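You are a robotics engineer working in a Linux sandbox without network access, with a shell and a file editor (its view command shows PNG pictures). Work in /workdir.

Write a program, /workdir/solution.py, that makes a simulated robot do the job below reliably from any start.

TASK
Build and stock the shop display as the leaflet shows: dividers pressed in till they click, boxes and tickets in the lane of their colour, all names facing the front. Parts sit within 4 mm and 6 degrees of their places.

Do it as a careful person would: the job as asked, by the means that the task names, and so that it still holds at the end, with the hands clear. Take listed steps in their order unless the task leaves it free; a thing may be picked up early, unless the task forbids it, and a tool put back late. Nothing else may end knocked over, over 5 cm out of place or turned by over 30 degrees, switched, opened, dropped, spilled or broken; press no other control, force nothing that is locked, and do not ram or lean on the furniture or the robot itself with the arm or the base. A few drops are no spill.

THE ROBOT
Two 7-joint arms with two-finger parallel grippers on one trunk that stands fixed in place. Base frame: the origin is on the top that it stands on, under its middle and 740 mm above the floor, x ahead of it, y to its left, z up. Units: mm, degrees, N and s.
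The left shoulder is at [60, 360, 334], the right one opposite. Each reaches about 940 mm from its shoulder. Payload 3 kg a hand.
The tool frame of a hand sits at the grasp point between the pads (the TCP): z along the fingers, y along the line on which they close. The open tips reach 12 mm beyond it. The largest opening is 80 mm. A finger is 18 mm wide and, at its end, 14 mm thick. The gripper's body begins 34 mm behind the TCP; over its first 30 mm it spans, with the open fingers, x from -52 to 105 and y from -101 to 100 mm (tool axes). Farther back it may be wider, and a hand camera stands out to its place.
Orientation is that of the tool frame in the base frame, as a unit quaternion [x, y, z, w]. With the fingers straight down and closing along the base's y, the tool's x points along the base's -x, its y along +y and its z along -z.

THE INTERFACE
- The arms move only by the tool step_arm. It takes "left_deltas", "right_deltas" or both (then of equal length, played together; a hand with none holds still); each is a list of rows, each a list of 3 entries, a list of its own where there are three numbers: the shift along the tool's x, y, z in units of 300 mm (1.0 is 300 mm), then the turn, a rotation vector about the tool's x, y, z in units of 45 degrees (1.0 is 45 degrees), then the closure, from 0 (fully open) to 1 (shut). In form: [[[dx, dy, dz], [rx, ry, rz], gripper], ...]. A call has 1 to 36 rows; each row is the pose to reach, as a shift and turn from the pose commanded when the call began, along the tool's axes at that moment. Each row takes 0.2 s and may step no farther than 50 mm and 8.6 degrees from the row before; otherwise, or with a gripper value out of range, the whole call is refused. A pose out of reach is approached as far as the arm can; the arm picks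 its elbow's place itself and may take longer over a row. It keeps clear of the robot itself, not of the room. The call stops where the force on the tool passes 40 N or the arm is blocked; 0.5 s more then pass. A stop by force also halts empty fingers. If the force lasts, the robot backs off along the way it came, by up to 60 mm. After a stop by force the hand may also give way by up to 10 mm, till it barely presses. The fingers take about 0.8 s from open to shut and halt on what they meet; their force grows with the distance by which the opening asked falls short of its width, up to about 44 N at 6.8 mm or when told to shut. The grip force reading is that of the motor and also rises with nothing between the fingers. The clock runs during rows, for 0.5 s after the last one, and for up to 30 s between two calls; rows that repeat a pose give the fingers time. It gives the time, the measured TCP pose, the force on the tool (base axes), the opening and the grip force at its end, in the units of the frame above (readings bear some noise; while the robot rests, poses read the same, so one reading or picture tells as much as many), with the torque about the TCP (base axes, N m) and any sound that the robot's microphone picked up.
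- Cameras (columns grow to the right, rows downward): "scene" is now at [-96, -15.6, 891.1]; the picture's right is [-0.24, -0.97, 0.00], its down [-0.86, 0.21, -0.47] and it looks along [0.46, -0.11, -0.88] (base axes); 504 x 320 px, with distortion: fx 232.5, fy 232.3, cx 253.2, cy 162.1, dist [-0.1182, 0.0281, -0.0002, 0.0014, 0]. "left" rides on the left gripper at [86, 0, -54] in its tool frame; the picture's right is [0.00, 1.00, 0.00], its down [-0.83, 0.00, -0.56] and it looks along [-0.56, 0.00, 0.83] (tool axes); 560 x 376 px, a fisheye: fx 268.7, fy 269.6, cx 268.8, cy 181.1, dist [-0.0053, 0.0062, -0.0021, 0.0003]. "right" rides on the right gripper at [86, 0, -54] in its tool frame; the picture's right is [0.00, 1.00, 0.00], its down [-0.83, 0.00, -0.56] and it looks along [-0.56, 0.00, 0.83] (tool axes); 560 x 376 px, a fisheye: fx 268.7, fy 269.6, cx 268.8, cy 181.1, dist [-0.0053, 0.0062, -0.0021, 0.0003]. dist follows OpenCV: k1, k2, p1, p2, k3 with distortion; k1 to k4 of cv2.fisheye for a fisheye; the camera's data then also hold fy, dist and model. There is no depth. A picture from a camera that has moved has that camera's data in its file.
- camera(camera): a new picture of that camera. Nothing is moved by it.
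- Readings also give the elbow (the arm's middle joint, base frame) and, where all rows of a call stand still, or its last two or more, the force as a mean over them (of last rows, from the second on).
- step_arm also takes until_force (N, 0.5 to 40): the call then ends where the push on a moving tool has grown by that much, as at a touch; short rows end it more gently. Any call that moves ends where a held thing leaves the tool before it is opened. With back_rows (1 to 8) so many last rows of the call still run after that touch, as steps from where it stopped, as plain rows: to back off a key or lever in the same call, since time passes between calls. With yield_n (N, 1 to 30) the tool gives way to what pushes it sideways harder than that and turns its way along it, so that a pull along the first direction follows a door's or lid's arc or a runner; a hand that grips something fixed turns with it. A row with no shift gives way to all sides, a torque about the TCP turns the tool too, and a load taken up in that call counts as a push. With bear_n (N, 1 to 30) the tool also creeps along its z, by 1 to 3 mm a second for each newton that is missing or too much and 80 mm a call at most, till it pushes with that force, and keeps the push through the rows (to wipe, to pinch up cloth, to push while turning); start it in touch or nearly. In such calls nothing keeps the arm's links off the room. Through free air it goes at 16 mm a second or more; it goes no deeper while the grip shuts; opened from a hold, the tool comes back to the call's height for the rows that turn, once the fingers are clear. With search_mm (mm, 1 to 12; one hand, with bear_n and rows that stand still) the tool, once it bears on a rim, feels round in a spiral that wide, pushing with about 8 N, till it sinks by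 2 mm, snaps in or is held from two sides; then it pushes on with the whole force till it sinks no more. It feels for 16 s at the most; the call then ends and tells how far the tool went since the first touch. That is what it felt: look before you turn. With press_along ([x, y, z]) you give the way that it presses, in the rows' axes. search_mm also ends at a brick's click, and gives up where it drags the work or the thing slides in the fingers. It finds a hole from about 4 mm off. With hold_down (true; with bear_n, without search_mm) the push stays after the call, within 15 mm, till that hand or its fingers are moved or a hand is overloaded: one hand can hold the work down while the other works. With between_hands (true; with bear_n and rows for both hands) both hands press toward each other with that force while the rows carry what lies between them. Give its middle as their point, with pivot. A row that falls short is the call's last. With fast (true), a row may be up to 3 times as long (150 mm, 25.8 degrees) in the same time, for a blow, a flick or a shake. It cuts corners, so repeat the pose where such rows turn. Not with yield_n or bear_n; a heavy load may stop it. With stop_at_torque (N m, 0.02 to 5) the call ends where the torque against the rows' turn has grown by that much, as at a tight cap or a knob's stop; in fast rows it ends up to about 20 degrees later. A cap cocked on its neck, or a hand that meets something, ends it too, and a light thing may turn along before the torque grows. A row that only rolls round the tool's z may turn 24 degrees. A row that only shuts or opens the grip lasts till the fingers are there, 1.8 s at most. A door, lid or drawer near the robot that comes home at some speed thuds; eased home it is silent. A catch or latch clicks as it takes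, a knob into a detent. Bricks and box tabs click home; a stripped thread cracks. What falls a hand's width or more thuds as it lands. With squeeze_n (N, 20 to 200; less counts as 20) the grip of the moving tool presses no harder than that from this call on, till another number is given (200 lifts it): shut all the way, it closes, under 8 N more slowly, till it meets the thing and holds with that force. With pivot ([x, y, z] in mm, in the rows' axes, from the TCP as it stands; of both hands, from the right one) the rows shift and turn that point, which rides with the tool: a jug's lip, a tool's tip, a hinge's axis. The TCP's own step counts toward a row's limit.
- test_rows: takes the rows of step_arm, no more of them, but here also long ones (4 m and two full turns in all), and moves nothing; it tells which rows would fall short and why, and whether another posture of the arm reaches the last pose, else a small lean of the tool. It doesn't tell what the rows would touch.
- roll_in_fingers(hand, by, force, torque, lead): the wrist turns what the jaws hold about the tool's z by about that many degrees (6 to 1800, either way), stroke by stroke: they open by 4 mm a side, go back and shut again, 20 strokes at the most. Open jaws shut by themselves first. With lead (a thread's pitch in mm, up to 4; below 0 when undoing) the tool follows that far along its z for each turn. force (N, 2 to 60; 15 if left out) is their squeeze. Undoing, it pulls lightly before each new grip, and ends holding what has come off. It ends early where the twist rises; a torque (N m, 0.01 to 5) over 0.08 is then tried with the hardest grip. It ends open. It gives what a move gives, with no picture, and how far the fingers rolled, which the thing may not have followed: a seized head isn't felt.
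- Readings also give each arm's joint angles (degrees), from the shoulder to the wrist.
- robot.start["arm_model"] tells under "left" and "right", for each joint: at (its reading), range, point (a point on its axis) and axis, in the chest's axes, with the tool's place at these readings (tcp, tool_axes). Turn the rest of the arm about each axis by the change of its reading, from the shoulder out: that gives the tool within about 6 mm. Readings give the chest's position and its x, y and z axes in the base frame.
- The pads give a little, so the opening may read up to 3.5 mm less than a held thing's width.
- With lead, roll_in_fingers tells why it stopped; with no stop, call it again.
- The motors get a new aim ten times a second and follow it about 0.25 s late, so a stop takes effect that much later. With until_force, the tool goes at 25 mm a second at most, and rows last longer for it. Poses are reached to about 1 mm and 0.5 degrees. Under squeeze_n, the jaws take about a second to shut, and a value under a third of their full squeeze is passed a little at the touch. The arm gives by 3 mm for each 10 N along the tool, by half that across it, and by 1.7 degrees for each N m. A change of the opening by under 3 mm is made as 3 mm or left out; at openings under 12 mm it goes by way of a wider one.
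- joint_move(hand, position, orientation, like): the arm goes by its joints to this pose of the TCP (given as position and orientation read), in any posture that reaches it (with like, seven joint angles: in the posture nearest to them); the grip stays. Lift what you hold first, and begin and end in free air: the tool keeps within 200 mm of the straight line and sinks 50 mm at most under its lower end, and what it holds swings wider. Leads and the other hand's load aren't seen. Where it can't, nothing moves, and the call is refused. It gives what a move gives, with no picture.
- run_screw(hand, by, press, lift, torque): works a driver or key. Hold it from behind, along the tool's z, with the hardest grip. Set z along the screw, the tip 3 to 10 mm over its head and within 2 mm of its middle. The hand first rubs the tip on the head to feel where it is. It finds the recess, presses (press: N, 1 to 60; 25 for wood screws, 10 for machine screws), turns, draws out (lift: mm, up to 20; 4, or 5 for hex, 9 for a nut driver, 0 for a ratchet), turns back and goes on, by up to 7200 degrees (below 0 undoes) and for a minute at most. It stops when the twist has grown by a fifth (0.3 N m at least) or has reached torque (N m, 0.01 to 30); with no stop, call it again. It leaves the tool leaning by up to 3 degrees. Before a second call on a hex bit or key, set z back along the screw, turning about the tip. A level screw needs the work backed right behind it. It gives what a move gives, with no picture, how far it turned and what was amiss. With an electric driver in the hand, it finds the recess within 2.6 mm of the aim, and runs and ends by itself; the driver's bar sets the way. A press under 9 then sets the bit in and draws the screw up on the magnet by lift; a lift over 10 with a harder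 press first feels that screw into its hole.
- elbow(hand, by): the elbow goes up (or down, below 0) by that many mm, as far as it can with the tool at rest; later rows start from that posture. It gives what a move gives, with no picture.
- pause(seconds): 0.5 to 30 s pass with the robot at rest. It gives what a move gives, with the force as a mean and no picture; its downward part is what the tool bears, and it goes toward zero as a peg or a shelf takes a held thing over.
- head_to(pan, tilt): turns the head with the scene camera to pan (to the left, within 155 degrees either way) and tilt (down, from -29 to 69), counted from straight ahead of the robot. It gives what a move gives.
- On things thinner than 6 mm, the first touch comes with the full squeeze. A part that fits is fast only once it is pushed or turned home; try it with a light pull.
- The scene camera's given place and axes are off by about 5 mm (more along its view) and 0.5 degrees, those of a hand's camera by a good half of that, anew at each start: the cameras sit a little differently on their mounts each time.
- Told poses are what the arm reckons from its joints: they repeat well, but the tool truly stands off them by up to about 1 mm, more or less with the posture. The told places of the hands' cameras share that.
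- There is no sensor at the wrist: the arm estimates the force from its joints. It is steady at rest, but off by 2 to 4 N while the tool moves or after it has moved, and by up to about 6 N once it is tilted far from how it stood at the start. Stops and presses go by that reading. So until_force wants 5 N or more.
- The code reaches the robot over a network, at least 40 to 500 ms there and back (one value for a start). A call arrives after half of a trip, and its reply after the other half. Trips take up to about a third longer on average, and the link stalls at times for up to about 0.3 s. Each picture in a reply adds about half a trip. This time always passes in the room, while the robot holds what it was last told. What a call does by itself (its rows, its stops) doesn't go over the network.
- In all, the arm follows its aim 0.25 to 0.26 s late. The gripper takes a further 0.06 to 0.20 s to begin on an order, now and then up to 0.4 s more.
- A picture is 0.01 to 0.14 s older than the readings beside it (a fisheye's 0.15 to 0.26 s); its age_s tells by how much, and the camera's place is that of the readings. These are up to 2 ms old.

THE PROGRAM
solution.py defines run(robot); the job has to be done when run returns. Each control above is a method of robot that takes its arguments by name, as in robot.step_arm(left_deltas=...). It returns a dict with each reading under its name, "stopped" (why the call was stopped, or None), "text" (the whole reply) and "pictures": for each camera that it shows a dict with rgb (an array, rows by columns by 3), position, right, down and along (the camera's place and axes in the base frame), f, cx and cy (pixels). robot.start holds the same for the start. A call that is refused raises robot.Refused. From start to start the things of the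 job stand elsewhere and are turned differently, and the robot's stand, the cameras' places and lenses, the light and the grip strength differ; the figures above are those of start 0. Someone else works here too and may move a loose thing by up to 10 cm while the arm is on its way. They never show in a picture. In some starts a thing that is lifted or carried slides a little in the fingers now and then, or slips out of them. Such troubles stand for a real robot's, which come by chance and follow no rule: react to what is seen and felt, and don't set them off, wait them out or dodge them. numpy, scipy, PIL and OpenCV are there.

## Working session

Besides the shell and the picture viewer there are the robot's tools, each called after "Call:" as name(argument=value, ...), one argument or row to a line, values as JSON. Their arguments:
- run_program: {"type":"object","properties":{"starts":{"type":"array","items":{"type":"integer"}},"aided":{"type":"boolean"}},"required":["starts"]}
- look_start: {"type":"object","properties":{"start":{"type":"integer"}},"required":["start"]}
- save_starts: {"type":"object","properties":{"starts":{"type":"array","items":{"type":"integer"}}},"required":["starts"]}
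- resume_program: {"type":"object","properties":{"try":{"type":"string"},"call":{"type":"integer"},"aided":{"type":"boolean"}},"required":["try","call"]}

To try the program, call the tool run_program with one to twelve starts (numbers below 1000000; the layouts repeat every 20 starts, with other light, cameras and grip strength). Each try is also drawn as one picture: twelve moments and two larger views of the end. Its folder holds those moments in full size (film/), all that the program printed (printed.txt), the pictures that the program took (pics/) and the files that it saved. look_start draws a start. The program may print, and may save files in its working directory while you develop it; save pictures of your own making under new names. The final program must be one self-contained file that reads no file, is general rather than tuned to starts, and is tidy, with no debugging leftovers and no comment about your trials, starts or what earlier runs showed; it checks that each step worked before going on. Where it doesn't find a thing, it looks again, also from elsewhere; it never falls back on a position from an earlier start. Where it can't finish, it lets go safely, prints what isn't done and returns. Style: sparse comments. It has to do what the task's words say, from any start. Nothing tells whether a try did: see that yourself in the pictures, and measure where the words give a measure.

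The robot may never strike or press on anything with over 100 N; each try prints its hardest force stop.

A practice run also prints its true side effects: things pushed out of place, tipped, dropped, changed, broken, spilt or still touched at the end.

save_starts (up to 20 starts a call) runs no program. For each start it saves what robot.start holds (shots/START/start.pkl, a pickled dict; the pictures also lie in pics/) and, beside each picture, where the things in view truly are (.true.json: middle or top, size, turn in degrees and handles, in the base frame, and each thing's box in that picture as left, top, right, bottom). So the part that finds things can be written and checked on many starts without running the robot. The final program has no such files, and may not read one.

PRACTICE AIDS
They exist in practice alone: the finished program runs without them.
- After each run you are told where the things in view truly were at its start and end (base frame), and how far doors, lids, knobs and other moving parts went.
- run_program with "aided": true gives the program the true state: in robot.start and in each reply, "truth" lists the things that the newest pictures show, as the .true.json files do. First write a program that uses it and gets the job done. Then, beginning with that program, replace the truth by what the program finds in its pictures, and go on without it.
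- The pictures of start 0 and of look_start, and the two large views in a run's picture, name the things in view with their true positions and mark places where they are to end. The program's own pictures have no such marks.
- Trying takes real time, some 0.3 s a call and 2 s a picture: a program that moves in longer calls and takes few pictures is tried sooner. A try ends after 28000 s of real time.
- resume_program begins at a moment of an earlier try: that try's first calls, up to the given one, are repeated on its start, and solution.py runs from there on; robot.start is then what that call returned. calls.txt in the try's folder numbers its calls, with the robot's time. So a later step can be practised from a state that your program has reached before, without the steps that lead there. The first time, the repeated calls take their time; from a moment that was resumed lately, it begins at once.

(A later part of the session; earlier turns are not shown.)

```bash
cd /workdir; cat src/b_vision.py
```

```text
class Thing:
    def __init__(self, kind, T, colour=None, shape=None):
        self.kind, self.shape, self.pose = kind, shape or SHAPES[kind], T
        self.colour = colour or kind
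        self.quality = self.seen = self.evidence = self.inside = self.plain = 0.0
        self.placed = self.handled = self.studied = False

    def at(self, T):
        return Thing(self.kind, T, self.colour, self.shape)

    @property
    def middle(self):
        return carry(self.pose, self.shape.middle)

    @property
    def upright(self):
        return self.pose[2, 2] > 0.985

    @property
    def flat(self):
        return np.abs(self.pose[2, :3]).max() > 0.9995

    @property
    def absent(self):
        return self.seen > 30 and self.quality < 0.3

    @property
    def heights(self):
        z = carry(self.pose, self.shape.at)[:, 2]
        return z.min(), z.max()

    def distance(self, points):
        return self.shape.distance(carry(inv(self.pose), points))

    def sits_at(self, T):
        return (np.linalg.norm(self.middle - self.at(T).middle) < (4.5 if self.kind == 'ticket' else 3.5)
                and np.linalg.norm(rotvec(self.pose @ inv(T))) < 5)

    def __str__(self):
        return self.kind if self.colour == self.kind else f'{self.colour} {self.kind}'


# ---------------------------------------------------------------- pictures

def ramp(x, lo, hi):
    return np.clip((x - lo) / (hi - lo), 0, 1)


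def sample(image, uv):
    flat = np.ascontiguousarray(uv, np.float32).reshape(-1, 2)
    padded = np.resize(flat, (len(flat) // 1024 + 1, 1024, 2))
    out = cv2.remap(image, padded, None, cv2.INTER_LINEAR)
    return out.reshape(-1, *image.shape[2:])[:len(flat)].reshape(uv.shape[:-1] + image.shape[2:])


# The lanes' colours against grey: red over green and blue over green.
TINTS = {'teal': (-1, 0), 'orange': (0.6, -0.8), 'purple': (0.5, 0.85)}


class View:
    def __init__(self, picture, arm=None):
        self.arm, self.rgb = arm, picture['rgb']
        axes = np.array([picture['right'], picture['down'], picture['along']]).T
        self.told = pose(picture['position'], Rotation.from_matrix(axes).as_matrix())
        self.focal = np.array([picture['f'], picture['fy']])
        self.centre = np.array([picture['cx'], picture['cy']])
        self.dist, self.fisheye = picture['dist'], picture['model'] == 'fisheye'
        soft = cv2.GaussianBlur(self.rgb.astype(np.float32), (0, 0), 0.7)
        self.tone = np.log(soft + 40)
        r, g, b = np.log(soft + 4).transpose(2, 0, 1)
        self.hue = np.dstack([r - g, b - g, (r + g + b) / 3])
        self.open = np.pad(np.ones(np.subtract(r.shape, 10), np.float32), 5)
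        self.maps = {}
        if arm:
            rows, columns = np.indices(r.shape)
            palm = [block(-19, 20, y, y + 20, -64, -33) for y in range(-100, 100, 20)]
            self.open *= np.hypot(columns - self.centre[0], rows - self.centre[1]) < 280
            self.open *= 1 - self.cover(palm + fingers(arm.opening, 1.0), arm.tool, 2)

    def camera(self):
        return self.told @ self.arm.mount_error if self.arm else self.told

    def lens(self, p):
        k = self.dist
        r = np.hypot(p[..., 0], p[..., 1]) + 1e-9
        if self.fisheye:
            t = np.minimum(np.arctan2(r, p[..., 2]), 1.6)
            bent = t * np.polyval([k[3], k[2], k[1], k[0], 1], t * t)
        else:
            t = r / np.maximum(p[..., 2], 1)
            bent = t * np.polyval([k[4], k[1], k[0], 1], t * t)
        return p[..., :2] * (bent / r)[..., None] * self.focal + self.centre

    def project(self, points):
        return self.lens(carry(inv(self.camera()), points))

    def cover(self, prisms, T, grow):
        mask = np.zeros(self.open.shape, np.uint8)
        t = np.linspace(0, 1, 9)[:, None, None]
        for p in prisms:
            a, b = p.corners[np.array(p.edges)[:, :2].T]
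            uv = self.project(carry(T, (a + t * (b - a)).reshape(-1, 3)))
            cv2.fillConvexPoly(mask, cv2.convexHull(np.round(uv).astype(np.int32)), 1)
        return cv2.dilate(mask, np.ones((2 * grow + 1,) * 2, np.uint8))

    def shows(self, points, others):
        seen = sample(self.open, self.project(points)) > 0.99
        for thing in others:
            back = inv(thing.pose)
            seen &= ~thing.shape.hides(carry(back, self.camera()[:3, 3]), carry(back, points))
        return seen

    def wood(self):
        if self.arm and self.arm.wood is not None:
            return self.arm.wood
        return np.median(self.hue[self.open > 0, :2], 0) + (0.18, -0.3)

    def likeness(self, colour):
        """How much each pixel looks like that colour, judged against the board's wood."""
        if colour not in self.maps:
            u, v = (self.hue[..., :2] - self.wood()).transpose(2, 0, 1)
            light = self.hue[..., 2]
            if colour == 'wood':
                like = ramp(-np.hypot(u, v), -0.16, -0.1)
            elif colour == 'header':
                like = ramp(u, 0.3, 0.6) * ramp(v, 0.1, 0.25)
            elif colour == 'teal':
                like = ramp(-u, 0.42, 0.6)
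            elif colour == 'orange':
                like = ramp(u - v, 0.25, 0.45) * ramp(-v, 0.05, 0.2)
            elif colour == 'purple':
                like = ramp(v + 0.5 * u, 0.45, 0.62) * ramp(v - u, 0.25, 0.4)
            elif colour == 'panel':
                like = ramp(u + 0.4 * v, 0.02, 0.1) * ramp(v, 0.13, 0.22) * ramp(u - v, -0.5, -0.38)
            else:
                around = cv2.morphologyEx(light, cv2.MORPH_CLOSE, np.ones((35, 35), np.uint8))
                dull = ramp(-np.hypot(u + 0.15, v - 0.3), -0.5, -0.35)
                if colour == 'rail':
                    grey = ramp(-np.hypot(u + 0.2, v - 0.37), -0.16, -0.09) * ramp(u + v, 0.07, 0.13)
                    like = np.maximum(grey, ramp(around - light, 0.3, 0.7) * dull)
                else:
                    like = (ramp(v - 0.5 * u, 0.09, 0.18) * ramp(-np.abs(u + 0.45 * v), -0.13, -0.07)
                            * ramp(light - around, -0.9, -0.6) * dull)
            self.maps[colour] = like.astype(np.float32)
        return self.maps[colour]

    def ink(self, colour, uv, seen):
        """How far the print hides a part's own colour at these pixels."""
        if colour == 'panel':
            return sample(self.likeness('header'), uv)
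        tint = sample(self.hue, uv)[:, :2] - self.wood() - (-0.2, 0.37)
        depth = tint @ unit(np.array(TINTS[colour]))
        return 1 - ramp(depth / max(np.percentile(depth[seen], 85), 0.4), 0.25, 0.85)

    def votes(self, colour, others):
        """For or against a part of that colour at each pixel; neither where a known thing accounts for it."""
        like = np.maximum(self.likeness(colour), self.likeness('header') * (colour == 'panel'))
        like = cv2.morphologyEx(like, cv2.MORPH_CLOSE, np.ones((9, 9), np.uint8))
        if colour in LANES:
            like = np.maximum(like, binary_fill_holes(like > 0.5) & (like <= 0.5))
        pro, con = like * self.open, (1 - like) * self.open
        for thing in others:
            con *= 1 - self.cover(thing.shape.prisms, thing.pose, 1)
            if thing.kind == 'base':
                lanes = {c: self.cover(lane(y), thing.pose, 2) for c, y in LANES.items()}
                plate = self.cover(BASE.prisms, thing.pose, 2) > sum(lanes.values()) * (colour == 'divider')
                pro *= 1 - lanes.get(colour, plate | (self.cover([LABEL], thing.pose, 3) > 0))
            elif colour not in LANES or colour == thing.colour:
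                pro *= 1 - self.cover(thing.shape.prisms, thing.pose, 2)
        return cv2.GaussianBlur(pro - con, (0, 0), 1.5)


class Edges:
    """The edges of a thing that a view should show, and the picture's profile across them."""

    def __init__(self, view, thing, others, reach):
        shape, T = thing.shape, thing.pose
        eye = carry(inv(T), view.camera()[:3, 3])
        facing = ((eye - shape.at) * shape.faces).sum(-1) > 0
        clipped = thing.kind == 'ticket' and abs(T[2, 0]) < 0.3 and thing.heights[0] < BOARD + 5
        k = np.flatnonzero(facing.any(0) & (carry(T, shape.at)[:, 2] > (BOARD + 13 if clipped else -np.inf)))
        k = k[view.shows(carry(T, shape.at[k]), [thing] + others)]
        self.view, self.at = view, shape.at[k]
        self.outline = (shape.convex & ~facing.all(0))[k]
        self.uv = view.project(carry(T, self.at))
        along = view.project(carry(T, self.at + shape.along[k])) - self.uv
        self.length = np.linalg.norm(along, axis=1)
        along = unit(along)
        out = view.project(carry(T, self.at + 0.3 * shape.faces[:, k].sum(0))) - self.uv
        self.normal = along[:, ::-1] * (-1, 1)
        self.normal *= np.where((self.normal * out).sum(1) < 0, -1, 1)[:, None]
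        self.steps = np.arange(-reach, reach + 0.1, 0.5)
        self.across = self.uv[:, None] + self.steps[:, None] * self.normal[:, None]
        strip = sum(sample(view.tone, self.across + s * along[:, None]) for s in (-1.5, 0, 1.5)) / 3
        self.strength = np.linalg.norm(np.gradient(strip, 0.5, axis=1), axis=2) * sample(view.open, self.across)

    def response(self, colour):
        response = self.strength / (self.strength + 0.08)
        if colour != 'base':
            like = self.view.likeness(colour)
            step = 1.5 * self.normal[:, None]
            leaving = sample(like, self.across - step) - sample(like, self.across + step)
            response = response + 0.7 * self.outline[:, None] * leaving
        return response

    def nearest(self, within):
        """The offset of the strongest edge nearby, and its weight."""
        s = self.strength
        peak = (s[:, 1:-1] >= s[:, 2:]) & (s[:, 1:-1] > s[:, :-2])
        score = peak * s[:, 1:-1] * np.exp(-0.5 * (self.steps[1:-1] / (0.6 * within)) ** 2)
        j, i = score.argmax(1) + 1, np.arange(len(s))
        a, b, c = s[i, j - 1], s[i, j], s[i, j + 1]
        offset = self.steps[j] + np.clip(0.25 * (a - c) / (a - 2 * b + c - 1e-9), -0.5, 0.5)
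        return offset, peak.any(1) * ramp(b, 0.02, 0.12) * np.minimum(self.length, 1)

    def rates(self, T, moves, camera=False):
        """Pixels that each edge shifts by, for each small move of the thing or the camera."""
        back = inv(self.view.camera())
        return np.array([((self.view.lens(carry(inv(M) @ back @ T if camera else back @ T @ M, self.at))
                           - self.uv) * self.normal).sum(1) for M in moves]).T


def best_offset(rates, response):
    rng = np.random.default_rng(0)
    best, rows = np.zeros((1, rates.shape[1])), np.arange(len(rates))
    for scale, blur in ((1.0, 4.0), (0.4, 2.5), (0.15, 1.2), (0.06, 0.7)):
        x = np.r_[best, best[rng.integers(len(best), size=1000)] + scale * rng.normal(size=(1000, best.shape[1]))]
        column = np.clip(np.round(2 * x @ rates.T).astype(int) + response.shape[1] // 2, 0, response.shape[1] - 1)
        score = gaussian_filter1d(response, blur, axis=1)[rows, column].mean(1) - 0.003 * (x ** 2).sum(1)
        best = x[np.argsort(-score)[:12]]
    return best[0]


def fit(thing, views, others, freedom, searches=1, calibrate=None):
    """Moves a copy of the thing onto the edges in the views. Each row of freedom is a likely twist."""
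    freedom = np.diag(freedom) if np.ndim(freedom) == 1 else freedom
    thing = thing.at(thing.pose)
    moves = [twist(0.1 * row) for row in freedom]
    mounting = np.diag([3, 3, 3, 0.4, 0.4, 0.4])
    drift = np.zeros(len(moves) + (6 if calibrate else 0))
    for within in [None] * searches + [2.5, 1.8, 1.3, 1.3]:
        edges = [Edges(view, thing, others, 3 if within else 28) for view in views]
        edges = [e for e in edges if len(e.at)]
        if sum(len(e.at) for e in edges) < 12:
            return thing
        rates = 10 * np.concatenate([e.rates(thing.pose, moves) for e in edges])
        if calibrate:
            rates = np.c_[rates, 10 * np.concatenate(
                [e.rates(thing.pose, [twist(0.1 * row) for row in mounting], True) for e in edges])]
        if within:
            offset, weight = np.concatenate([e.nearest(within) for e in edges], axis=1)
            x = np.zeros(len(drift))
            for _ in range(6):
                w = weight / (1 + ((offset - rates @ x) / (0.5 * within)) ** 2) ** 2
                x = np.linalg.solve(rates.T @ (rates * w[:, None]) + np.eye(len(x)), rates.T @ (w * offset) - drift)
        else:
            every = len(rates) // 700 + 1
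            x = best_offset(rates[::every], np.concatenate([e.response(thing.colour) for e in edges])[::every])
        drift += x
        thing.pose = thing.pose @ twist(x[:len(moves)] @ freedom)
        if calibrate:
            calibrate.mount_error = calibrate.mount_error @ twist(x[len(moves):] @ mounting)
    length = np.concatenate([np.minimum(e.length, 1) for e in edges])
    outline = length * np.concatenate([e.outline for e in edges])
    miss = offset - rates @ x
    # Each view may be off by a pixel or so as a whole.
    for e, k in zip(edges, np.split(np.arange(len(miss)), np.cumsum([len(e.at) for e in edges]))):
        pull = e.normal.T * weight[k] / (1 + miss[k] ** 2 / 2)
        miss[k] -= e.normal @ np.linalg.solve(pull @ e.normal + 2 * np.eye(2), pull @ miss[k]) * (len(edges) > 1)
    hit = (np.abs(miss) < 1.0) * ramp(weight / (length + 1e-9), 0, 0.3)
    thing.seen = outline.sum()
    thing.quality = hit @ outline / (thing.seen + 5)
    thing.evidence = (hit - 0.4) @ length
    if thing.kind != 'base':
        inside = np.concatenate([sample(e.view.likeness(thing.colour), e.uv - 2 * e.normal) for e in edges])
        thing.inside = inside @ outline / (thing.seen + 1e-9)
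        thing.quality *= ramp(thing.inside, 0, 0.45)
    return thing


def standing(kind, colour, views, others, lo, hi, count):
    """Upright poses on the board where the views agree on the thing's colour, and not around it."""
    shape, cell = SHAPES[kind], 2.0
    levels = shape.hi[2] * np.array([0.3, 0.6, 0.9])
    xs, ys = (np.arange(lo[k], hi[k], cell) for k in (0, 1))
    points = grid(xs, ys, BOARD + levels)
    votes, counts = 0, 0
    for view in views:
        free = view.open.copy()
        for thing in others:
            free *= 1 - view.cover(thing.shape.prisms, thing.pose, 1)
        both = sample(np.dstack([free * (2 * view.likeness(colour) - 1), free]), view.project(points))
        votes, counts = votes + both[:, 0], counts + both[:, 1]
    votes = (votes / (counts + 0.7)).reshape(len(xs), len(ys), -1).astype(np.float32)
    rest = pose(-shape.middle * (1, 1, 0))
    half = int(np.linalg.norm((shape.hi - shape.lo)[:2]) / 2 / cell) + 6
    span = cell * np.arange(-half, half + 1)
    gap = shape.distance(carry(inv(rest), grid(span, span, levels))).reshape(len(span), len(span), -1)
    inner, rim = ramp(-gap, -1, 0.5), (gap > 4) & (gap < 10)
    kernel = (inner / inner.sum() - 0.6 * rim / rim.sum()).astype(np.float32)
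    yaws = np.arange(0, 360 if kind == 'divider' else 180, 180 // (half + 4))
    scores = []
    for yaw in yaws:
        turned = cv2.warpAffine(kernel, cv2.getRotationMatrix2D((half, half), int(yaw), 1), kernel.shape[:2])
        turned = turned.reshape(kernel.shape)
        scores.append(sum(cv2.filter2D(votes[..., k], -1, turned[..., k], borderType=cv2.BORDER_REPLICATE)
                          for k in range(len(levels))))
    best, turn = np.max(scores, 0), yaws[np.argmax(scores, 0)]
    found = []
    while len(found) < count and best.max() > 0.28:
        i, j = np.unravel_index(best.argmax(), best.shape)
        found.append(Thing(kind, pose((xs[i], ys[j], BOARD), rot(Z * turn[i, j])) @ rest, colour))
        cv2.circle(best, (int(j), int(i)), 10, -1, -1)
    return found


def skin(shape, step):
    """Points on the faces of a shape's bounds, with normals as long as the area that each stands for."""
    size = shape.hi - shape.lo
    points, normals = [], []
    for (k, axis), sign in product(enumerate((X, Y, Z)), (-1, 1)):
        cells = np.where(axis, 1, np.ceil(size / step))
        at = shape.lo + (grid(*map(np.arange, cells)) + 0.5) * size / cells
        at = at[shape.distance(at) < 3] + sign * axis * size / 2
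        points += list(at - shape.middle)
        normals += [sign * axis * size.prod() / size[k] / cells.prod()] * len(at)
    return np.array(points), np.array(normals)


def tumbled(kind, colour, views, others, furniture, lo, hi, count):
    """Poses, any way up, in which the thing's outline covers most of its colour and little else."""
    shape, rng = SHAPES[kind], np.random.default_rng(0)
    at, normals = skin(shape, np.sqrt((shape.hi - shape.lo) @ np.roll(shape.hi - shape.lo, 1) / 45))
    maps = [view.votes(colour, others) for view in views]

    def score(turns, middles):
        R = turns.as_matrix().transpose(0, 2, 1)
        points = at @ R + middles[:, None]
        over = (np.abs(carry(inv(others[0].pose), points)[..., :2]) < SHAPES['board'].hi[:2]).all(-1)
        rise = np.maximum((BOARD * over - points[..., 2]).max(1), 0)
        middles[:, 2] += rise
        points[..., 2] += rise[:, None]
        return sum((np.maximum((unit(view.camera()[:3, 3] - points) * (normals @ R)).sum(-1), 0)
                    * sample(votes, view.project(points))).sum(1) for view, votes in zip(views, maps))

    seeds = grid(np.arange(lo[0], hi[0], 5), np.arange(lo[1], hi[1], 5), np.arange(3, 100, 7))
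    agreed = np.mean([sample(cv2.blur(votes, (9, 9)), view.project(seeds)) for view, votes in zip(views, maps)], 0)
    remote = seeds[:, 2] + np.linalg.norm(seeds[:, :2] - (lo + hi)[:2] / 2, axis=1)
    seeds, agreed = seeds[agreed > 0.2], (agreed / (1 + remote / 400))[agreed > 0.2]
    agreed[np.any([thing.distance(seeds) < 0 for thing in others + furniture], 0)] = 0
    found = []
    while len(found) < count and agreed.max(initial=0) > 0.12:
        seed = seeds[agreed.argmax()]
        turns = Rotation.from_quat(rng.normal(size=(3000, 4)))
        turns = Rotation.concatenate([turns[:1500], Rotation.from_rotvec(rng.uniform(0, 7, (1500, 1)) * Z)
                                      * Rotation.create_group('O')[rng.integers(24, size=1500)]])
        middles = seed + rng.normal(size=(3000, 3)) * (0.35 * shape.radius, 0.35 * shape.radius, 5)
        for keep, scale in ((80, 1), (50, 0.8), (30, 0.6), (20, 0.4), (10, 0.25), (5, 0.15)):
            best = np.resize(np.argsort(-score(turns, middles))[:keep], 1000)
            noise = scale * rng.normal(size=(2, 1000, 3)) * (np.arange(1000) >= keep)[:, None]
            turns = Rotation.from_rotvec(8 / shape.radius * noise[0]) * turns[best]
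            middles = middles[best] + 5 * noise[1]
        k = score(turns, middles).argmax()
        found.append(Thing(kind, pose(middles[k], turns[k].as_matrix()) @ pose(-shape.middle), colour))
        agreed[(found[-1].distance(seeds) < 10) | (np.linalg.norm(seeds - seed, axis=1) < 25)] = 0
    return found


STANDING = {'box': [4, 4, 0.7, 0.5, 0.5, 8], 'ticket': [3, 3, 0.5, 0.3, 0.5, 6], 'divider': [4, 3, 0.7, 2, 0.3, 3],
            'rail': [3, 5, 0.7, 0.3, 1, 2], 'panel': [4, 5, 0.7, 0.3, 3, 2]}
# What is printed on the parts: how much of each patch is inked, and where it lies.
PRINT = {'box': [(1.0, block(-14, -12, -19.5, 19.5, 23.8, 50.2)), (0.35, block(-14, -12, -18, 18, 57, 63.5)),
                 (0.9, block(12, 14, -18.5, 18.5, 4.5, 27)), (0.15, block(12, 14, -19, 19, 33, 66)),
                 (0.35, block(-2.2, 2.2, -19, 19, 71, 73))]
         + [(0.8, block(-14, -12, y - 2.5, y + 2.5, 11.4, 16.4)) for y in (-13.8, -4.6, 4.6, 13.8)],
         'ticket': [(1.0, block(-2, -1, -16, 16, 21, 34.5)), (0.3, block(-2, -1, -14, 14, 13.5, 19))],
         'panel': [(1.0, block(-3, -1, -91, 91, 112, 152))]}


def twists_about(point, axes, sizes):
    """Shifts along and turns about three axes through a point."""
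    rows = np.diag(np.asarray(sizes, float)).reshape(6, 2, 3) @ axes.T
    rows[:, 0] -= np.cross(np.radians(rows[:, 1]), point)
    return rows.reshape(6, 6)


def looseness(thing):
    """The twists by which a thing at rest may be off its supposed pose."""
    if thing.upright:
        return np.diag(STANDING[thing.kind])
    sizes = [4, 4, 0.7, 0.5, 0.5, 5] if thing.flat else [4, 4, 3, 4, 4, 5]
    return twists_about(thing.shape.middle, thing.pose[:3, :3].T, sizes)


def flips(thing):
    return [thing.pose @ twist(np.r_[0, 0, 0, v], thing.shape.middle) for v in (0 * Z, 180 * X, 180 * Z, 180 * Y)]


def laid_flat(thing, broad=False):
    """The thing as it would rest on its lowest face, or on a broad one, on the board or the table."""
    axes = thing.pose[:3, :3].T[[np.argmin(thing.shape.hi - thing.shape.lo)] if broad else ...]
    up = max(np.r_[axes, -axes], key=lambda axis: axis[2])
    thing = thing.at(twist(np.r_[0, 0, 0, unit(np.cross(up, Z)) * angle(up, Z)], thing.middle) @ thing.pose)
    low = thing.heights[0]
    return thing.at(shifted(thing.pose, Z * (BOARD * (low > BOARD / 2) - low)))


def printed(kind, points):
    return sum(level * (Shape([patch]).distance(points) < 0) for level, patch in PRINT[kind])


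def face_shift(ticket, view):
    """How far the view shows a ticket's printed face from where it should be; None if it shows none."""
    around = grid([-1.5], np.arange(-30, 31), np.arange(0, 52))
    ink = view.ink(ticket.colour, view.project(carry(ticket.pose, around)), around[:, 0] < 0)
    wanted = np.maximum(printed('ticket', around), np.abs(around[:, 1]) > 20)
    ink, wanted = (values.reshape(61, 52).astype(np.float32) for values in (ink, wanted))
    match = cv2.matchTemplate(ink, cv2.GaussianBlur(wanted[7:54, 8:38], (0, 0), 1.2), cv2.TM_CCOEFF_NORMED)
    y, z = np.unravel_index(match.argmax(), match.shape)
    return (0, y - 7, z - 8) if match.max() > 0.58 else None


def read_print(thing, views, others):
    """Turns a symmetric thing the way its print shows; also tells how plain that is, from 0 to 1."""
    shape, step = thing.shape, thing.shape.radius / 40
    at, normals = skin(shape, step)
    inner = ((np.abs(at) < shape.hi - shape.middle - 2) | (normals != 0)).all(1)
    at, normals = carry(thing.pose, at[inner] + shape.middle), unit(normals[inner]) @ thing.pose[:3, :3].T
    weight, ink = 1e-9, 0
    for view in views:
        sight = view.camera()[:3, 3] - at
        w = (ramp((unit(sight) * normals).sum(1), 0.15, 0.6) * ramp(step / np.linalg.norm(sight, axis=1), 0.001, 0.006)
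             * view.shows(at, others) * (at[:, 2] > BOARD + 13 * thing.upright))
        if w.any():
            weight, ink = weight + w, ink + w * view.ink(thing.colour, view.project(at), w > 0)
    poses = flips(thing)
    if thing.kind == 'ticket':
        poses += flips(thing.at(thing.pose @ twist(np.r_[0, 0, 0, 90 * X], shape.middle)))
    prints = np.array([printed(thing.kind, carry(inv(T), at)) for T in poses])
    misfit = (np.minimum(weight, 1) * (prints - ink / weight) ** 2).sum(1) - 25 * np.array([T[2, 2] for T in poses])
    best = misfit.argmin()
    difference = (np.minimum(weight, 1) * (prints - prints[best]) ** 2).sum(1)
    rivals = [k for k, T in enumerate(poses) if k != best and (T[2, 2] > 0.9 or poses[best][2, 2] < 0.9)]
    thing.pose = poses[best]
    return ((misfit - misfit[best]) / (difference + 60))[rivals].min()


def settle(guess, views, others):
    """Fits a thing from a rough pose, whichever way round; plain tells how sure that is."""
    kind, handled = guess.kind, guess.handled
    if guess.upright and abs(guess.pose[2, 3] - BOARD) < 7:
        guess = laid_flat(guess)
    ways = [guess.pose] if kind in PRINT else flips(guess)[::2 if guess.upright else 1]
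    fits = [fit(Thing(kind, T, guess.colour), views, others, looseness(guess), 2) for T in ways]
    if kind == 'rail' and guess.upright:
        framed = (fit(Thing(kind, T, shape=FRAMED_RAIL), views, others, looseness(guess), 2) for T in ways)
        fits = [b if b.evidence > a.evidence and abs(skew(b.pose, others[0].pose)) < 2 else a
                for a, b in zip(fits, framed)]
    best, *rest = sorted(fits, key=lambda t: -t.evidence)
    if kind == 'ticket' and guess.upright and handled:
        leaning = max((fit(best.at(best.pose @ twist(np.r_[0, 0, 0, lean * Y], 25 * Z)), views, others, looseness(best))
                       for lean in (8, -8)), key=lambda t: t.evidence)
        best = leaning if leaning.evidence > 1.15 * best.evidence else best
    flat = laid_flat(best)
    on_edge = kind == 'ticket' and np.abs(best.pose[2, 1:3]).max() > 0.96
    if (not guess.upright and np.linalg.norm(flat.middle - best.middle) < 5
            and (on_edge or np.abs(best.pose[2, :3]).max() > 0.99)):
        flat = fit(flat, views, others, looseness(flat) / 2)
        best = flat if on_edge or flat.evidence > 0.85 * best.evidence else best
    if rest:
        best.plain = (best.evidence - rest[0].evidence) / max(best.evidence, 60) * (best.evidence > 0)
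    return best


def refit(thing, goal, views, others):
    """The fit at the goal, or a clearly better one above it, where a part would be that has not gone in."""
    starts = (thing.at(shifted(goal, Z * rise)) for rise in (0, 7, 14, 21))
    seated, *proud = (fit(start, views, others, looseness(start) / 2) for start in starts)
    best = max(proud, key=lambda t: t.evidence)
    return best if thing.kind != 'divider' and best.evidence > 1.25 * seated.evidence + 15 else seated


def sift(found, others, furniture, count):
    """The best fits that rest on something, are clear of other things, and are no pictures on the leaflet."""
    kept = []
    for thing in sorted(found, key=lambda t: -t.quality - 0.12 * t.upright):
        edges = carry(thing.pose, thing.shape.at)
        core = (edges + thing.middle) / 2
        if (thing.quality > (0.4 if thing.kind == 'ticket' and thing.upright else 0.5)
                and (edges[:, 2].min() < BOARD + 20 or any(other.distance(edges).min() < 8 for other in others))
                and all((other.distance(core) < 0).mean() < 0.05 for other in others + kept)
                and all(np.median(other.distance(core)) > 9 for other in furniture)):
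            kept.append(thing)
    return kept[:count]


def detect(kind, colour, views, others, furniture, lo, hi, count):
    found = [settle(guess, views, others) for guess in standing(kind, colour, views, others, lo, hi, count + 3)]
    sure = [thing for thing in sift(found, others, furniture, count) if thing.quality > 0.75]
    if len(sure) < count:
        found += [settle(guess, views, others + sure)
                  for guess in tumbled(kind, colour, views, others + sure, furniture, lo, hi, count - len(sure) + 3)]
    return sift(found, others, furniture, count)


def spot_base(view):
    """The base's rough pose, from its three coloured lanes."""
    places = grid(np.arange(150, 600, 4), np.arange(-350, 350, 4), [BOARD])
    best = (0.6, None)
    for yaw in range(-45, 46, 5):
        R = rot(Z * yaw)
        shares = []
        for colour, lane in LANES.items():
            tops = np.array([(x, lane + y, 21 if x < -6 else 44) for x in (-35, -20, 5, 20, 35) for y in (-18, 0, 18)])
            shares.append(sample(view.likeness(colour), view.project(places[:, None] + tops @ R.T)).mean(1))
        score = np.mean(shares, 0) * (np.min(shares, 0) > 0.4) - abs(yaw) / 1000
        if score.max() > best[0]:
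            best = score.max(), pose(places[score > score.max() - 0.03].mean(0), R)
    return best[1]
```

```bash
cd /workdir; ls runs | tail -20; cat dev/lib.py; cat dev/n.sh dev/resume.sh dev/build.sh; cat src/zz_dev.py
```

```text
050_start240
050_start243
050_start247
050_start252
050_start267
051_start247
052_start247
053_start247
054_start253
054_start254
054_start255
054_start256
054_start257
054_start258
055_start260
055_start261
055_start262
055_start263
055_start264
055_start265
import glob, pickle, sys, time
import numpy as np, cv2
for _f in sorted(glob.glob('/workdir/src/[a-y]_*.py')):
    exec(compile(open(_f).read(), _f, 'exec'), globals())
np.set_printoptions(precision=2, suppress=True, linewidth=160)
def loadlog(d):
    L = pickle.load(open(d + '/log.pkl', 'rb'))
    for n, k, r in L[1:]:
        for p in r['pictures'].values(): p['rgb'] = cv2.imdecode(p['rgb'], 1)
    return L
class FakeRobot:
    Refused = RuntimeError
    def __init__(s, L): s.start = L[0][2]
def views_of(L, arms=None):
    arms = arms or {n: Arm(FakeRobot(L), n) for n in ('left', 'right')}
    out = {'left': [], 'right': [], 'scene': []}
    for i, (n, k, r) in enumerate(L[1:], 1):
        if 'left_position' in r:
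            for a in arms.values(): a.read(r)
        if n == 'camera':
            c = k['camera']; v = View(r['pictures'][c], arms.get(c)); v.call = i; out[c].append(v)
    return arms, out
KIND = {'rail': 'rail', 'panel': 'panel', 'box': 'box', 'ticket': 'ticket', 'divider': 'divider'}
def truths(r):
    out = []
    for t in r['truth']:
        k = t['name'].split()[-1]
        if k not in KIND: continue
        S = dict(rail=RAIL, panel=PANEL, box=BOX, ticket=TICKET, divider=DIVIDER)[k]
        R = rot(Z * (t['yaw'] + 90))
        out.append((k, t['name'].split()[0] if k in ('box', 'ticket') else k, S, pose(np.array(t['centre']) - R @ S.middle, R), t))
    return out
def true_base(r):
    t = [t for t in r['truth'] if t['name'] == 'teal price ticket'][0]['centre']
    return pose((t[0] + 100, t[1] - 260, 9.))
def save(name, ims, cols=1):
    h = max(i.shape[0] for i in ims); w = max(i.shape[1] for i in ims)
    W = np.zeros((h * ((len(ims) + cols - 1) // cols), w * cols, 3), np.uint8)
    for k, i in enumerate(ims):
        if i.ndim == 2: i = np.dstack([i] * 3)
        W[h * (k // cols):h * (k // cols) + i.shape[0], w * (k % cols):w * (k % cols) + i.shape[1]] = i
    cv2.imwrite(name, W[..., ::-1])
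def overlay(v, items, sc=3, gamma=1., pad=15, crop=True):
    im = cv2.resize((255 * (v.rgb / 255.) ** gamma).astype(np.uint8), None, fx=sc, fy=sc, interpolation=cv2.INTER_CUBIC)
    Q = []
    for S, T in items:
        eye = carry(inv(T), v.camera()[:3, 3]); k = ~S.hides(eye, S.at)
        q = np.round((v.project(carry(T, S.at[k])) + .5) * sc - .5).astype(int)
        q = q[(q[:, 0] >= 0) & (q[:, 1] >= 0) & (q[:, 0] < im.shape[1]) & (q[:, 1] < im.shape[0])]
        im[q[:, 1], q[:, 0]] = (255, 255, 0); Q.append(q)
    Q = np.concatenate(Q)
    if crop and len(Q):
        lo = np.maximum(Q.min(0) - pad * sc, 0); hi = Q.max(0) + pad * sc; im = im[lo[1]:hi[1], lo[0]:hi[0]]
    return np.ascontiguousarray(im[::-1, ::-1] if v.arm else im)
SURVEYS = sorted(glob.glob('/workdir/runs/008_*') + glob.glob('/workdir/runs/009_*'))
def note(*a): print(*a)
def truth(t): return ''
def restore(run, k):
    src = open('/workdir/src/zz_dev.py').read(); a = src.index('def _restore'); g = dict(globals(), _pickle=pickle)
    exec(src[a:src.index('_install, _ready')], g)
    L = [pickle.load(open(f'/workdir/runs/{run}/log.pkl', 'rb'))[0]]
    if 'arm_model' not in L[0][2]: L = [(0, 0, pickle.load(open('/workdir/shots/0/start.pkl', 'rb')))]
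    job = Job(FakeRobot(L)); g['_restore'](job, [x for x in pickle.load(open(f'/workdir/runs/{run}/snaps.pkl', 'rb')) if x[0] == k][0][2])
    return job
from types import SimpleNamespace
def cases(who, runs=None):
    for f in sorted(glob.glob('/workdir/dev/data/*.pkl')):
        run = f.split('/')[-1][:-4]
        if runs and not any(r in run for r in runs): continue
        L = pickle.load(open(f'/workdir/runs/{run}/log.pkl', 'rb'))
        for c in pickle.load(open(f, 'rb')):
            if c['who'] != who: continue
            mk = lambda t: Thing(t[0], t[1], t[2], FRAMED_RAIL if t[3] else None)
            def view(call, st):
                p = dict(L[call][2]['pictures'][st['name']]); p['rgb'] = cv2.imdecode(p['rgb'], 1); return View(p, SimpleNamespace(**st))
            th = mk(c['thing']); tr = [x for x in L[c['views'][-1][0]][2].get('truth', []) if x['name'].endswith(th.kind)]
            tr = min(tr, key=lambda x: np.linalg.norm(th.middle - x['centre'])) if tr else None
            yield SimpleNamespace(run=run, call=c['call'], thing=th, others=[mk(o) for o in c['others']], hold=c['hold'], truth=tr,
                                  get=lambda c=c, view=view: [view(*v) for v in c['views']])
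STEPS = [s for st in STAGES for s in st]
def snap(run, call):
    tags = [x[0] for x in pickle.load(open(f'/workdir/runs/{run}/snaps.pkl', 'rb')) if isinstance(x[0], int) and x[0] <= call]
    return restore(run, tags[-1])
def blockers(b, shape, T, without=()):
    out = []
    for t in b.fixed + b.furniture + b.holders + b.others(*without):
        d = min(t.distance(carry(T, shape.at)).min(), shape.distance(carry(inv(T) @ t.pose, t.shape.at)).min())
        if d < 3: out.append(f'{t}:{d:.0f}')
    z = carry(T, shape.at)[:, 2].min()
    return out + [f'table:{z:.0f}'] * bool(z < 2)
def why(job, t, only=lambda g: True):
    for n, g in enumerate(GRIPS[t.kind]):
        tool = t.pose @ g.pose
        if abs(tool[2, 1]) < .75 and tool[2, 2] < -.25 and only(g):
            print(n, g.pose[:3, 3].round(), 'w', g.width, 'lean', round(angle(tool[:3, 2], -Z)), ''.join(a.name[0] for a in job.arms if a.reaches(tool)), blockers(job.bench, hand(g.width + 10), tool, [t]))
def view_at(job, L, c):
    name = L[c][1]['camera']; a = getattr(job, name); a.read(next(L[i][2] for i in range(c, -1, -1) if 'left_position' in L[i][2]))
    p = dict(L[c][2]['pictures'][name]); p['rgb'] = cv2.imdecode(p['rgb'], 1); return View(p, a)
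def rawlog(run): return pickle.load(open(f'/workdir/runs/{run}/log.pkl', 'rb'))
_restore0 = restore
def restore(run, k):
    job = _restore0(run, k)
    for t in job.bench.things: t.plain = max(t.plain, 0.0)
    return job
#!/bin/bash
# n.sh RUN FROM TO [width] : notes between two calls
awk -v a=$2 -v b=$3 '{n=substr($1,2,length($1)-2)+0; if(n>=a&&n<=b)print}' /workdir/runs/$1/notes.txt | grep -v "^\S* \(base\|press\|held\|TEST\)" | sed 's/array(//g; s/\.,/,/g; s/\.\])/]/g; s/  */ /g' | cut -c1-${4:-200}
#!/bin/bash
# resume.sh RUN LOGCALL [LASTSTAGE] : resumes at the last snapshot at or before that log index
cd /workdir; dev/build.sh $EXTRA >/dev/null
python - "$@" <<'P'
import sys,pickle,zlib,base64
run,k=sys.argv[1],int(sys.argv[2]); last=int(sys.argv[3]) if len(sys.argv)>3 else 99
tag,call,s=[x for x in pickle.load(open(f'runs/{run}/snaps.pkl','rb')) if (x[0] if isinstance(x[0],int) else x[0][1])<=k][-1]
pt=None if isinstance(tag,int) else [float(v) for v in tag[2]]
open('solution.py','a').write(f'_RESUME = ({k}, {base64.b64encode(zlib.compress(s))!r}, {last}, {call}, {pt})\n'); print('tag',tag,'call',call)
P
#!/bin/bash
# build.sh [final|extra.py]
cd /workdir
if [ "$1" = final ]; then cat src/[a-y]_*.py | grep -v '^ *note(' > solution.py; else cat src/[a-y]_*.py $1 src/zz_dev.py > solution.py; fi
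python -m py_compile solution.py && wc -l solution.py

# ---- dev hook
import pickle as _pickle, traceback as _tb
np.set_printoptions(precision=2, suppress=True, linewidth=200, legacy='1.25')
_run = run
_spy = None
def note(*a):
    with open('notes.txt', 'a') as f: print(f'[{len(_spy.log) - 1}]', *a, file=f)
def truth(t):
    tr = [x for x in _spy.log[-1][2].get('truth', []) if x['name'].endswith(t.kind)]
    if not tr: return ''
    x = min(tr, key=lambda x: np.linalg.norm(t.middle - x['centre']))
    return f"<err {(t.middle - x['centre']).round(1)} yaw {(heading(t.pose) - x['yaw'] - 90 + 180) % 360 - 180:.0f} tilt {x['tilt']}>"
class _Spy:
    def __init__(s, r): s._r = r; s.start = r.start; s.Refused = r.Refused; s.log = [('start', {}, r.start)]
    def __getattr__(s, n):
        def f(**k):
            try: out = getattr(s._r, n)(**k)
            except s.Refused as e:
                s.log.append((n, k, {'refused': str(e), 'pictures': {}})); note('REFUSED', n, str(e)[:200]); raise
            keep = {a: b for a, b in out.items() if a != 'pictures'}
            keep['pictures'] = {c: {a: (b if a != 'rgb' else cv2.imencode('.png', b)[1]) for a, b in p.items()} for c, p in out['pictures'].items()}
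            s.log.append((n, k, keep))
            if out.get('stopped') and 'as much as was asked' not in out['stopped']: note('STOP', out['stopped'])
            if n == 'test_rows' and 'short' in out['text']: note('TEST', out['text'][:130])
            if 'right_elbow' in out:
                s.last = out
                if out['right_elbow'][1] < -450: note('WIDE', out['right_elbow'], out['right_joint angles'])
            return out
        return f
def run(robot):
    global _spy
    _spy = _Spy(robot)
    try: _run(_spy)
    except SystemExit: pass
    finally: _pickle.dump(_spy.log, open('log.pkl', 'wb'))
_snaps = []
_RESUME = None
_ARM = ('mount_error', 'wood', 'base', 'aim', 'asked')
def _dump(job):
    b = job.bench; f = lambda t: dict({k: v for k, v in vars(t).items() if k != 'shape'}, framed=t.shape is FRAMED_RAIL)
    return _pickle.dumps(dict(frame=b.frame, base=f(b.base), things=[f(t) for t in b.things], holders=[f(t) for t in b.holders], fixed=[f(t) for t in b.fixed], furniture=[f(t) for t in b.furniture], bare=b.bare.astype(np.float16), touched=b.touched,
        arms=[{k: getattr(a, k) for k in _ARM} for a in job.arms], active=job.arms.index(job.active), done=job.done))
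def _restore(job, s):
    s = _pickle.loads(s); b = job.bench
    def g(d):
        t = Thing(d['kind'], d['pose'], d['colour'], FRAMED_RAIL if d.get('framed') else None); vars(t).update(d); return t
    b.base = g(s['base']); b.bare = s['bare'].astype(float); b.touched = s.get('touched', set())
    for k in ('things', 'holders'): setattr(b, k, [g(d) for d in s[k]])
    b.frame = s.get('frame', b.base.pose); b.furniture = [Thing('furniture', b.frame), Thing('board', b.frame)]
    for a, d in zip(job.arms, s['arms']): d.pop('home', 0); vars(a).update(d)
    job.active = job.arms[s['active']]; job.done = s.get('done', [])
_install, _ready, _next, _play, _bring = Job.complete, Job.get_ready, Job.next_plan, Arm.play, Job.bring
_DROPS = globals().get('_DROPS', {})
_drop = dict(left=None, n=0, rng=None, picks=None)
def _inst(job, stage):
    k = STAGES.index(stage)
    if _RESUME and k > _RESUME[2] or k > globals().get('_LAST', 99): raise SystemExit
    try: _install(job, stage)
    except Trouble as t: note('GAVE UP', k, t); raise
def _snap(job, tag):
    _snaps.append((tag, len(_spy.log) - 1 + (_RESUME[3] if _RESUME else 0), _dump(job))); _pickle.dump(_snaps, open('snaps.pkl', 'wb'))
_find, _around = Job.find, Job.look_around
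def _fnd(job, *a):
    _snap(job, len(_spy.log) - 1); return _find(job, *a)
def _arnd(job, point, *a):
    _snap(job, ('around', len(_spy.log) - 1, point)); return _around(job, point, *a)
def _nxt(job, things, goal):
    t0 = __import__('time').time(); plan = _next(job, things, goal)
    note('plan', [(str(m.thing), m.arm.name, m.grip.pose[:3, 3].round().tolist(), m.grip.width, m.target[:3, 3].round().tolist()) for m in plan], round(__import__('time').time() - t0))
    return plan
def _rdy(job):
    if _RESUME:
        _restore(job, __import__('zlib').decompress(__import__('base64').b64decode(_RESUME[1])))
        if _RESUME[4] is not None: job.look_around(np.array(_RESUME[4]))
    else: _ready(job)
def _brng(job, arm, T):
    if _drop['rng'] is None:
        _drop['rng'] = rng = np.random.default_rng(int(100 * sum(_spy.start['left_position']) + _spy.start['time']))
        _drop['picks'] = {k: rng.choice(n[0], n[1], replace=False) if isinstance(n, tuple) else rng.integers(n, size=1) for k, n in _DROPS.items()}
    k = arm.load.kind
    if k in _drop['picks']:
        if 0 in _drop['picks'][k]: _drop['left'] = _drop['rng'].uniform(*globals().get('_SPAN', (50, 260)))
        _drop['picks'][k] -= 1
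    try: _bring(job, arm, T)
    finally: _drop['left'] = None
def _ply(arm, path, **o):
    if _drop['left'] is not None and arm.load:
        p = arm.aim[:3, 3]
        for i, T in enumerate(path):
            _drop['left'] -= np.linalg.norm(T[:3, 3] - p); p = T[:3, 3]
            if _drop['left'] < 0:
                _drop['left'] = None; _play(arm, path[:i + 1], touching=True); a = arm.asked
                arm.asked = arm.width + 12; _play(arm, [arm.aim] * 4, touching=True); arm.asked = a; _play(arm, [arm.aim] * 2, touching=True)
                note('DROPPED', str(arm.load), arm.tool[:3, 3]); raise Trouble('the held thing left the tool')
    return _play(arm, path, **o)
Job.complete, Job.get_ready, Job.find, Job.look_around, Job.next_plan, Job.bring, Arm.play = _inst, _rdy, _fnd, _arnd, _nxt, _brng, _ply
```

```bash
cd /workdir; grep -n "STEP\|TROUBLE" runs/055_start264/notes.txt | cut -c1-200
```

```text
5:[58] STEP ('divider', 'divider', (0, 81.0, 9)) 1
14:[75] STEP ('divider', 'divider', (0, 27.0, 9)) 1
23:[92] STEP ('divider', 'divider', (0, -27.0, 9)) 1
32:[112] STEP ('divider', 'divider', (0, -81.0, 9)) 1
41:[132] STEP ('rail', 'rail', (-42, 0, 9)) 1
46:[155] STEP ('rail', 'rail', (-42, 0, 9)) 2
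51:[248] STEP ('rail', 'rail', (-42, 0, 9)) 3
56:[261] TROUBLE the rail is the other way round
58:[275] STEP ('rail', 'rail', (-42, 0, 9)) 4
62:[282] TROUBLE the rail is the other way round
64:[296] STEP ('rail', 'rail', (-42, 0, 9)) 5
70:[310] TROUBLE stopped in row 8 (right hand): the held thing left the tool
73:[324] STEP ('rail', 'rail', (-42, 0, 9)) 6
82:[358] STEP ('rail', 'rail', (-42, 0, 9)) 7
85:[392] TROUBLE the fingers met something beside the rail
87:[403] STEP ('rail', 'rail', (-42, 0, 9)) 8
90:[420] TROUBLE the fingers met something beside the rail
92:[431] STEP ('rail', 'rail', (-42, 0, 9)) 9
95:[448] TROUBLE the fingers met something beside the rail
97:[459] STEP ('rail', 'rail', (-42, 0, 9)) 10
100:[476] TROUBLE the fingers met something beside the rail
```

```bash
cd /workdir; dev/n.sh 055_start264 132 500 330; ls runs/055_start264 runs/055_start264/film; tail -20 runs/055_start264/printed.txt | cut -c1-300
```

```text
[132] confirm divider [-0.12 -0.1 0.06] [ 0.03 0. -0.3 ] 0.79 96 <err [ 0.2 -0.2 0.1] yaw -1 tilt 0>
[132] STEP ('rail', 'rail', (-42, 0, 9)) 1
[134] plan [('panel', 'right', [0.0, -10.0, 145.0], 4, [467.0, -161.0, 10.0])] 22
[137] pick panel right [ 0. -10. 145.] -0.0 [-3. -3. 90.] moved [-0.64 0.9 -0.08] [-0.04 -0.44 -0.13] 0.92 163 <err [0.5 0.1 1. ] yaw -0 tilt 4>
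[140] grasp panel right 4 4.0 [-0.4 0.3 5.5] <err [0.5 0.1 1. ] yaw -0 tilt 4>
[155] front panel 0.47152443192344323 0.7422723729783081 0.8480868142970615 [-0.13 -0.84 -0.12] <err [0.3 0.1 0.6] yaw -0 tilt 5>
[155] STEP ('rail', 'rail', (-42, 0, 9)) 2
[227] plan [('panel', 'right', [0.0, -10.0, 145.0], 4, [466.0, -131.0, 10.0])] 172
[230] pick panel right [ 0. -10. 145.] -0.0 [-4. -4. 90.] moved [-0.67 -0.17 0.03] [ 0.01 -0.26 0.09] 0.94 124 <err [-0.4 -0. 0.7] yaw -0 tilt 5>
[233] grasp panel right 4 4.0 [-1.9 -1. 4. ] <err [-0.4 -0. 0.7] yaw -0 tilt 5>
[248] front panel 0.7422723729783081 0.7385882729117595 0.8042578748578587 [ 0.09 0.01 -0.06] <err [ 0.4 -0.6 0.8] yaw -0 tilt 5>
[248] STEP ('rail', 'rail', (-42, 0, 9)) 3
[255] plan [('rail', 'right', [0.0, -75.0, 33.0], 4, [352.0, -260.0, 9.0])] 12
[258] pick rail right [ 0. -75. 33.] -0.0 [ 21. -26. 82.] moved [0.56 4.85 0.17] [ 0. 0.45 -0.41] 0.79 145 <err [ 0.9 3.4 -0.7] yaw -0 tilt 0>
[261] pick rail right [ 0. -75. 33.] -0.0 [ 21. -26. 82.] moved [-0.03 -0.1 0.04] [0.05 0.3 0.04] 0.85 152 <err [ 0.9 3.3 -0.7] yaw -0 tilt 0>
[261] pockets 0.27459317281974016 178
[261] TROUBLE the rail is the other way round
[275] stock [('panel', [ 459, -131, 86], 0, 0.85, 0.74), ('rail', [ 441, -258, 26], 174, 0.78, 0.76)]
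[275] STEP ('rail', 'rail', (-42, 0, 9)) 4
[279] plan [('rail', 'right', [0.0, 75.0, 33.0], 4, [352.0, -260.0, 9.0])] 5
[282] pick rail right [ 0. 75. 33.] 0.0 [ 22. -24. 82.] moved [ 0.32 -0.5 -0.05] [-0.04 -0.12 -0.16] 0.76 150 <err [ 7.3 1.5 -0.3] yaw 180 tilt 0>
[282] pockets 0.6986538646991122 178
[282] TROUBLE the rail is the other way round
[296] stock [('panel', [ 459, -131, 86], 0, 0.85, 0.74), ('rail', [ 435, -258, 25], -7, 0.78, 0.76)]
[296] STEP ('rail', 'rail', (-42, 0, 9)) 5
[300] plan [('rail', 'right', [0.0, -75.0, 33.0], 4, [352.0, -260.0, 9.0])] 5
[304] pick rail right [ 0. -75. 33.] 0.0 [ 26. 22. -94.] moved [-0.79 -0.88 0.04] [0.06 0.64 0.48] 0.81 209 <err [ 0.3 1.4 -0.7] yaw -0 tilt 0>
[304] pockets 0.33599934287559835 0
[307] grasp rail right 4 3.4 [-3.5 2.1 1. ] <err [ 1.3 1.4 -0.7] yaw -0 tilt 0>
[310] STOP stopped in row 8 (right hand): the held thing left the tool; the commanded pose is now the measured one
[310] TROUBLE stopped in row 8 (right hand): the held thing left the tool
[324] shifted panel [4.37 0.92 0.17] 0.8450426906417808 <err [-3.6 -1.6 0.8] yaw -0 tilt 5> <err [ 0.8 -0.7 1. ] yaw 0 tilt 5>
[324] stock [('panel', [ 464, -130, 86], 0, 0.85, 0.74), ('rail', [ 370, -266, 17], 1, 0.83, 0.3)]
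[324] STEP ('rail', 'rail', (-42, 0, 9)) 6
[339] front rail 0.29986458495560486 0.6168073820020303 0.7571450158027088 [ 0.01 0.49 -0. ] <err [ 0.5 -0. 0.3] yaw -0 tilt 80>
[340] plan [('rail', 'right', [-17.0, 4.0, -19.0], 0, [380.0, -266.0, 11.0])] 51
[343] pick rail right [-17.17 3.57 -18.86] 0.0 [ 20. 20. -89.] moved [ 0.38 -0.52 1.14] [-0.2 -2.17 0.47] 0.69 151 <err [ 0.9 -0.5 1.4] yaw -0 tilt 80>
[345] sweep rail [26. -0.11 -0.05] [ 332.6 -264.2 24.5] [-2. 1.5 4.2] <err [ 0.9 -0.5 1.4] yaw -0 tilt 80>
[346] sweep rail [26. -0.11 -0.05] [ 332.6 -264.2 24.5] [-1.9 1. 3.9] <err [ 0.9 -0.5 1.4] yaw -0 tilt 80>
[347] sweep rail [26. -0.11 -0.05] [ 335. -263.4 24.4] [-1. 2.6 2.6] <err [ 0.9 -0.5 1.4] yaw -0 tilt 80>
[348] sweep rail [26. -0.11 -0.05] [ 338.4 -263.3 24.7] [-2.7 0.7 4.1] <err [-0.1 -0.5 1.4] yaw -0 tilt 80>
[358] stock [('panel', [ 464, -130, 86], 0, 0.85, 0.74), ('rail', [ 373, -266, 15], 1, 0.83, 0.62)]
[358] STEP ('rail', 'rail', (-42, 0, 9)) 7
[369] plan [('rail', 'right', [-12.0, -54.0, 17.0], 34, [368.0, -195.0, 207.0]), ('rail', 'left', [0.0, 9.0, 36.0], 4, [312.0, 10.0, 18.0])] 25
[372] pick rail right [-12. -54. 17.] -0.0 [ -0. 0. -89.] moved [ 0.21 -0.08 0.24] [-0.06 -0. 0.42] 0.44 201 <err [ 0.6 -0.3 -2.3] yaw 0 tilt 79>
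[392] TROUBLE the fingers met something beside the rail
[403] stock [('panel', [ 464, -130, 86], 0, 0.85, 0.74), ('rail', [ 373, -266, 16], 0, 0.83, 0.62)]
[403] STEP ('rail', 'rail', (-42, 0, 9)) 8
[414] plan [('rail', 'right', [-12.0, -68.0, 17.0], 34, [357.0, 202.0, 157.0]), ('rail', 'left', [0.0, 9.0, 36.0], 4, [312.0, 10.0, 18.0])] 21
[417] pick rail right [-12. -68. 17.] 0.0 [ 1. 0. -90.] moved [0.19 0.21 0.02] [ 0.04 -0. 0.27] 0.48 179 <err [ 0.2 -0.2 -0.9] yaw -1 tilt 79>
[420] TROUBLE the fingers met something beside the rail
[431] stock [('panel', [ 464, -130, 86], 0, 0.85, 0.74), ('rail', [ 373, -266, 16], 0, 0.83, 0.62)]
[431] STEP ('rail', 'rail', (-42, 0, 9)) 9
[442] plan [('rail', 'right', [-12.0, -54.0, 17.0], 34, [368.0, -195.0, 207.0]), ('rail', 'left', [0.0, 9.0, 36.0], 4, [312.0, 10.0, 18.0])] 24
[445] pick rail right [-12. -54. 17.] 0.0 [ 1. 0. -90.] moved [-0.2 -0.41 0.07] [-0.03 -0. -0.03] 0.49 201 <err [-0. -0.6 -0.8] yaw -1 tilt 79>
[448] TROUBLE the fingers met something beside the rail
[459] stock [('panel', [ 464, -130, 86], 0, 0.85, 0.74), ('rail', [ 373, -267, 16], 0, 0.83, 0.62)]
[459] STEP ('rail', 'rail', (-42, 0, 9)) 10
[470] plan [('rail', 'right', [-12.0, -68.0, 17.0], 34, [357.0, 202.0, 157.0]), ('rail', 'left', [0.0, 9.0, 36.0], 4, [312.0, 10.0, 18.0])] 21
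[473] pick rail right [-12. -68. 17.] 0.0 [ 1. 0. -90.] moved [0.54 0.45 0.02] [ 0.06 -0. -0.03] 0.51 186 <err [ 0.5 -0.2 -0.8] yaw -1 tilt 79>
[476] TROUBLE the fingers met something beside the rail
[487] stock [('panel', [ 464, -130, 86], 0, 0.85, 0.74), ('rail', [ 374, -266, 16], 0, 0.83, 0.62)]
[487] GAVE UP 1 too many attempts with the rail failed
runs/055_start264:
calls.txt
film
film.png
log.pkl
notes.txt
pics
printed.txt
snaps.pkl
solution.py

runs/055_start264/film:
00_0s.png
01_31s.png
02_67s.png
03_110s.png
04_163s.png
05_210s.png
06_305s.png
07_384s.png
08_547s.png
09_770s.png
10_863s.png
11_979s.png
Trouble with the rail: the rail is the other way round.
Trouble with the rail: the rail is the other way round.
Trouble with the rail: stopped in row 8 (right hand): the held thing left the tool.
Trouble with the rail: the fingers met something beside the rail.
Trouble with the rail: the fingers met something beside the rail.
Trouble with the rail: the fingers met something beside the rail.
Trouble with the rail: the fingers met something beside the rail.
Stopped: too many attempts with the rail failed.
Not done: rail, purple box, orange box, teal box, purple box, orange box, teal box, panel, orange ticket, teal ticket, purple ticket.
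```

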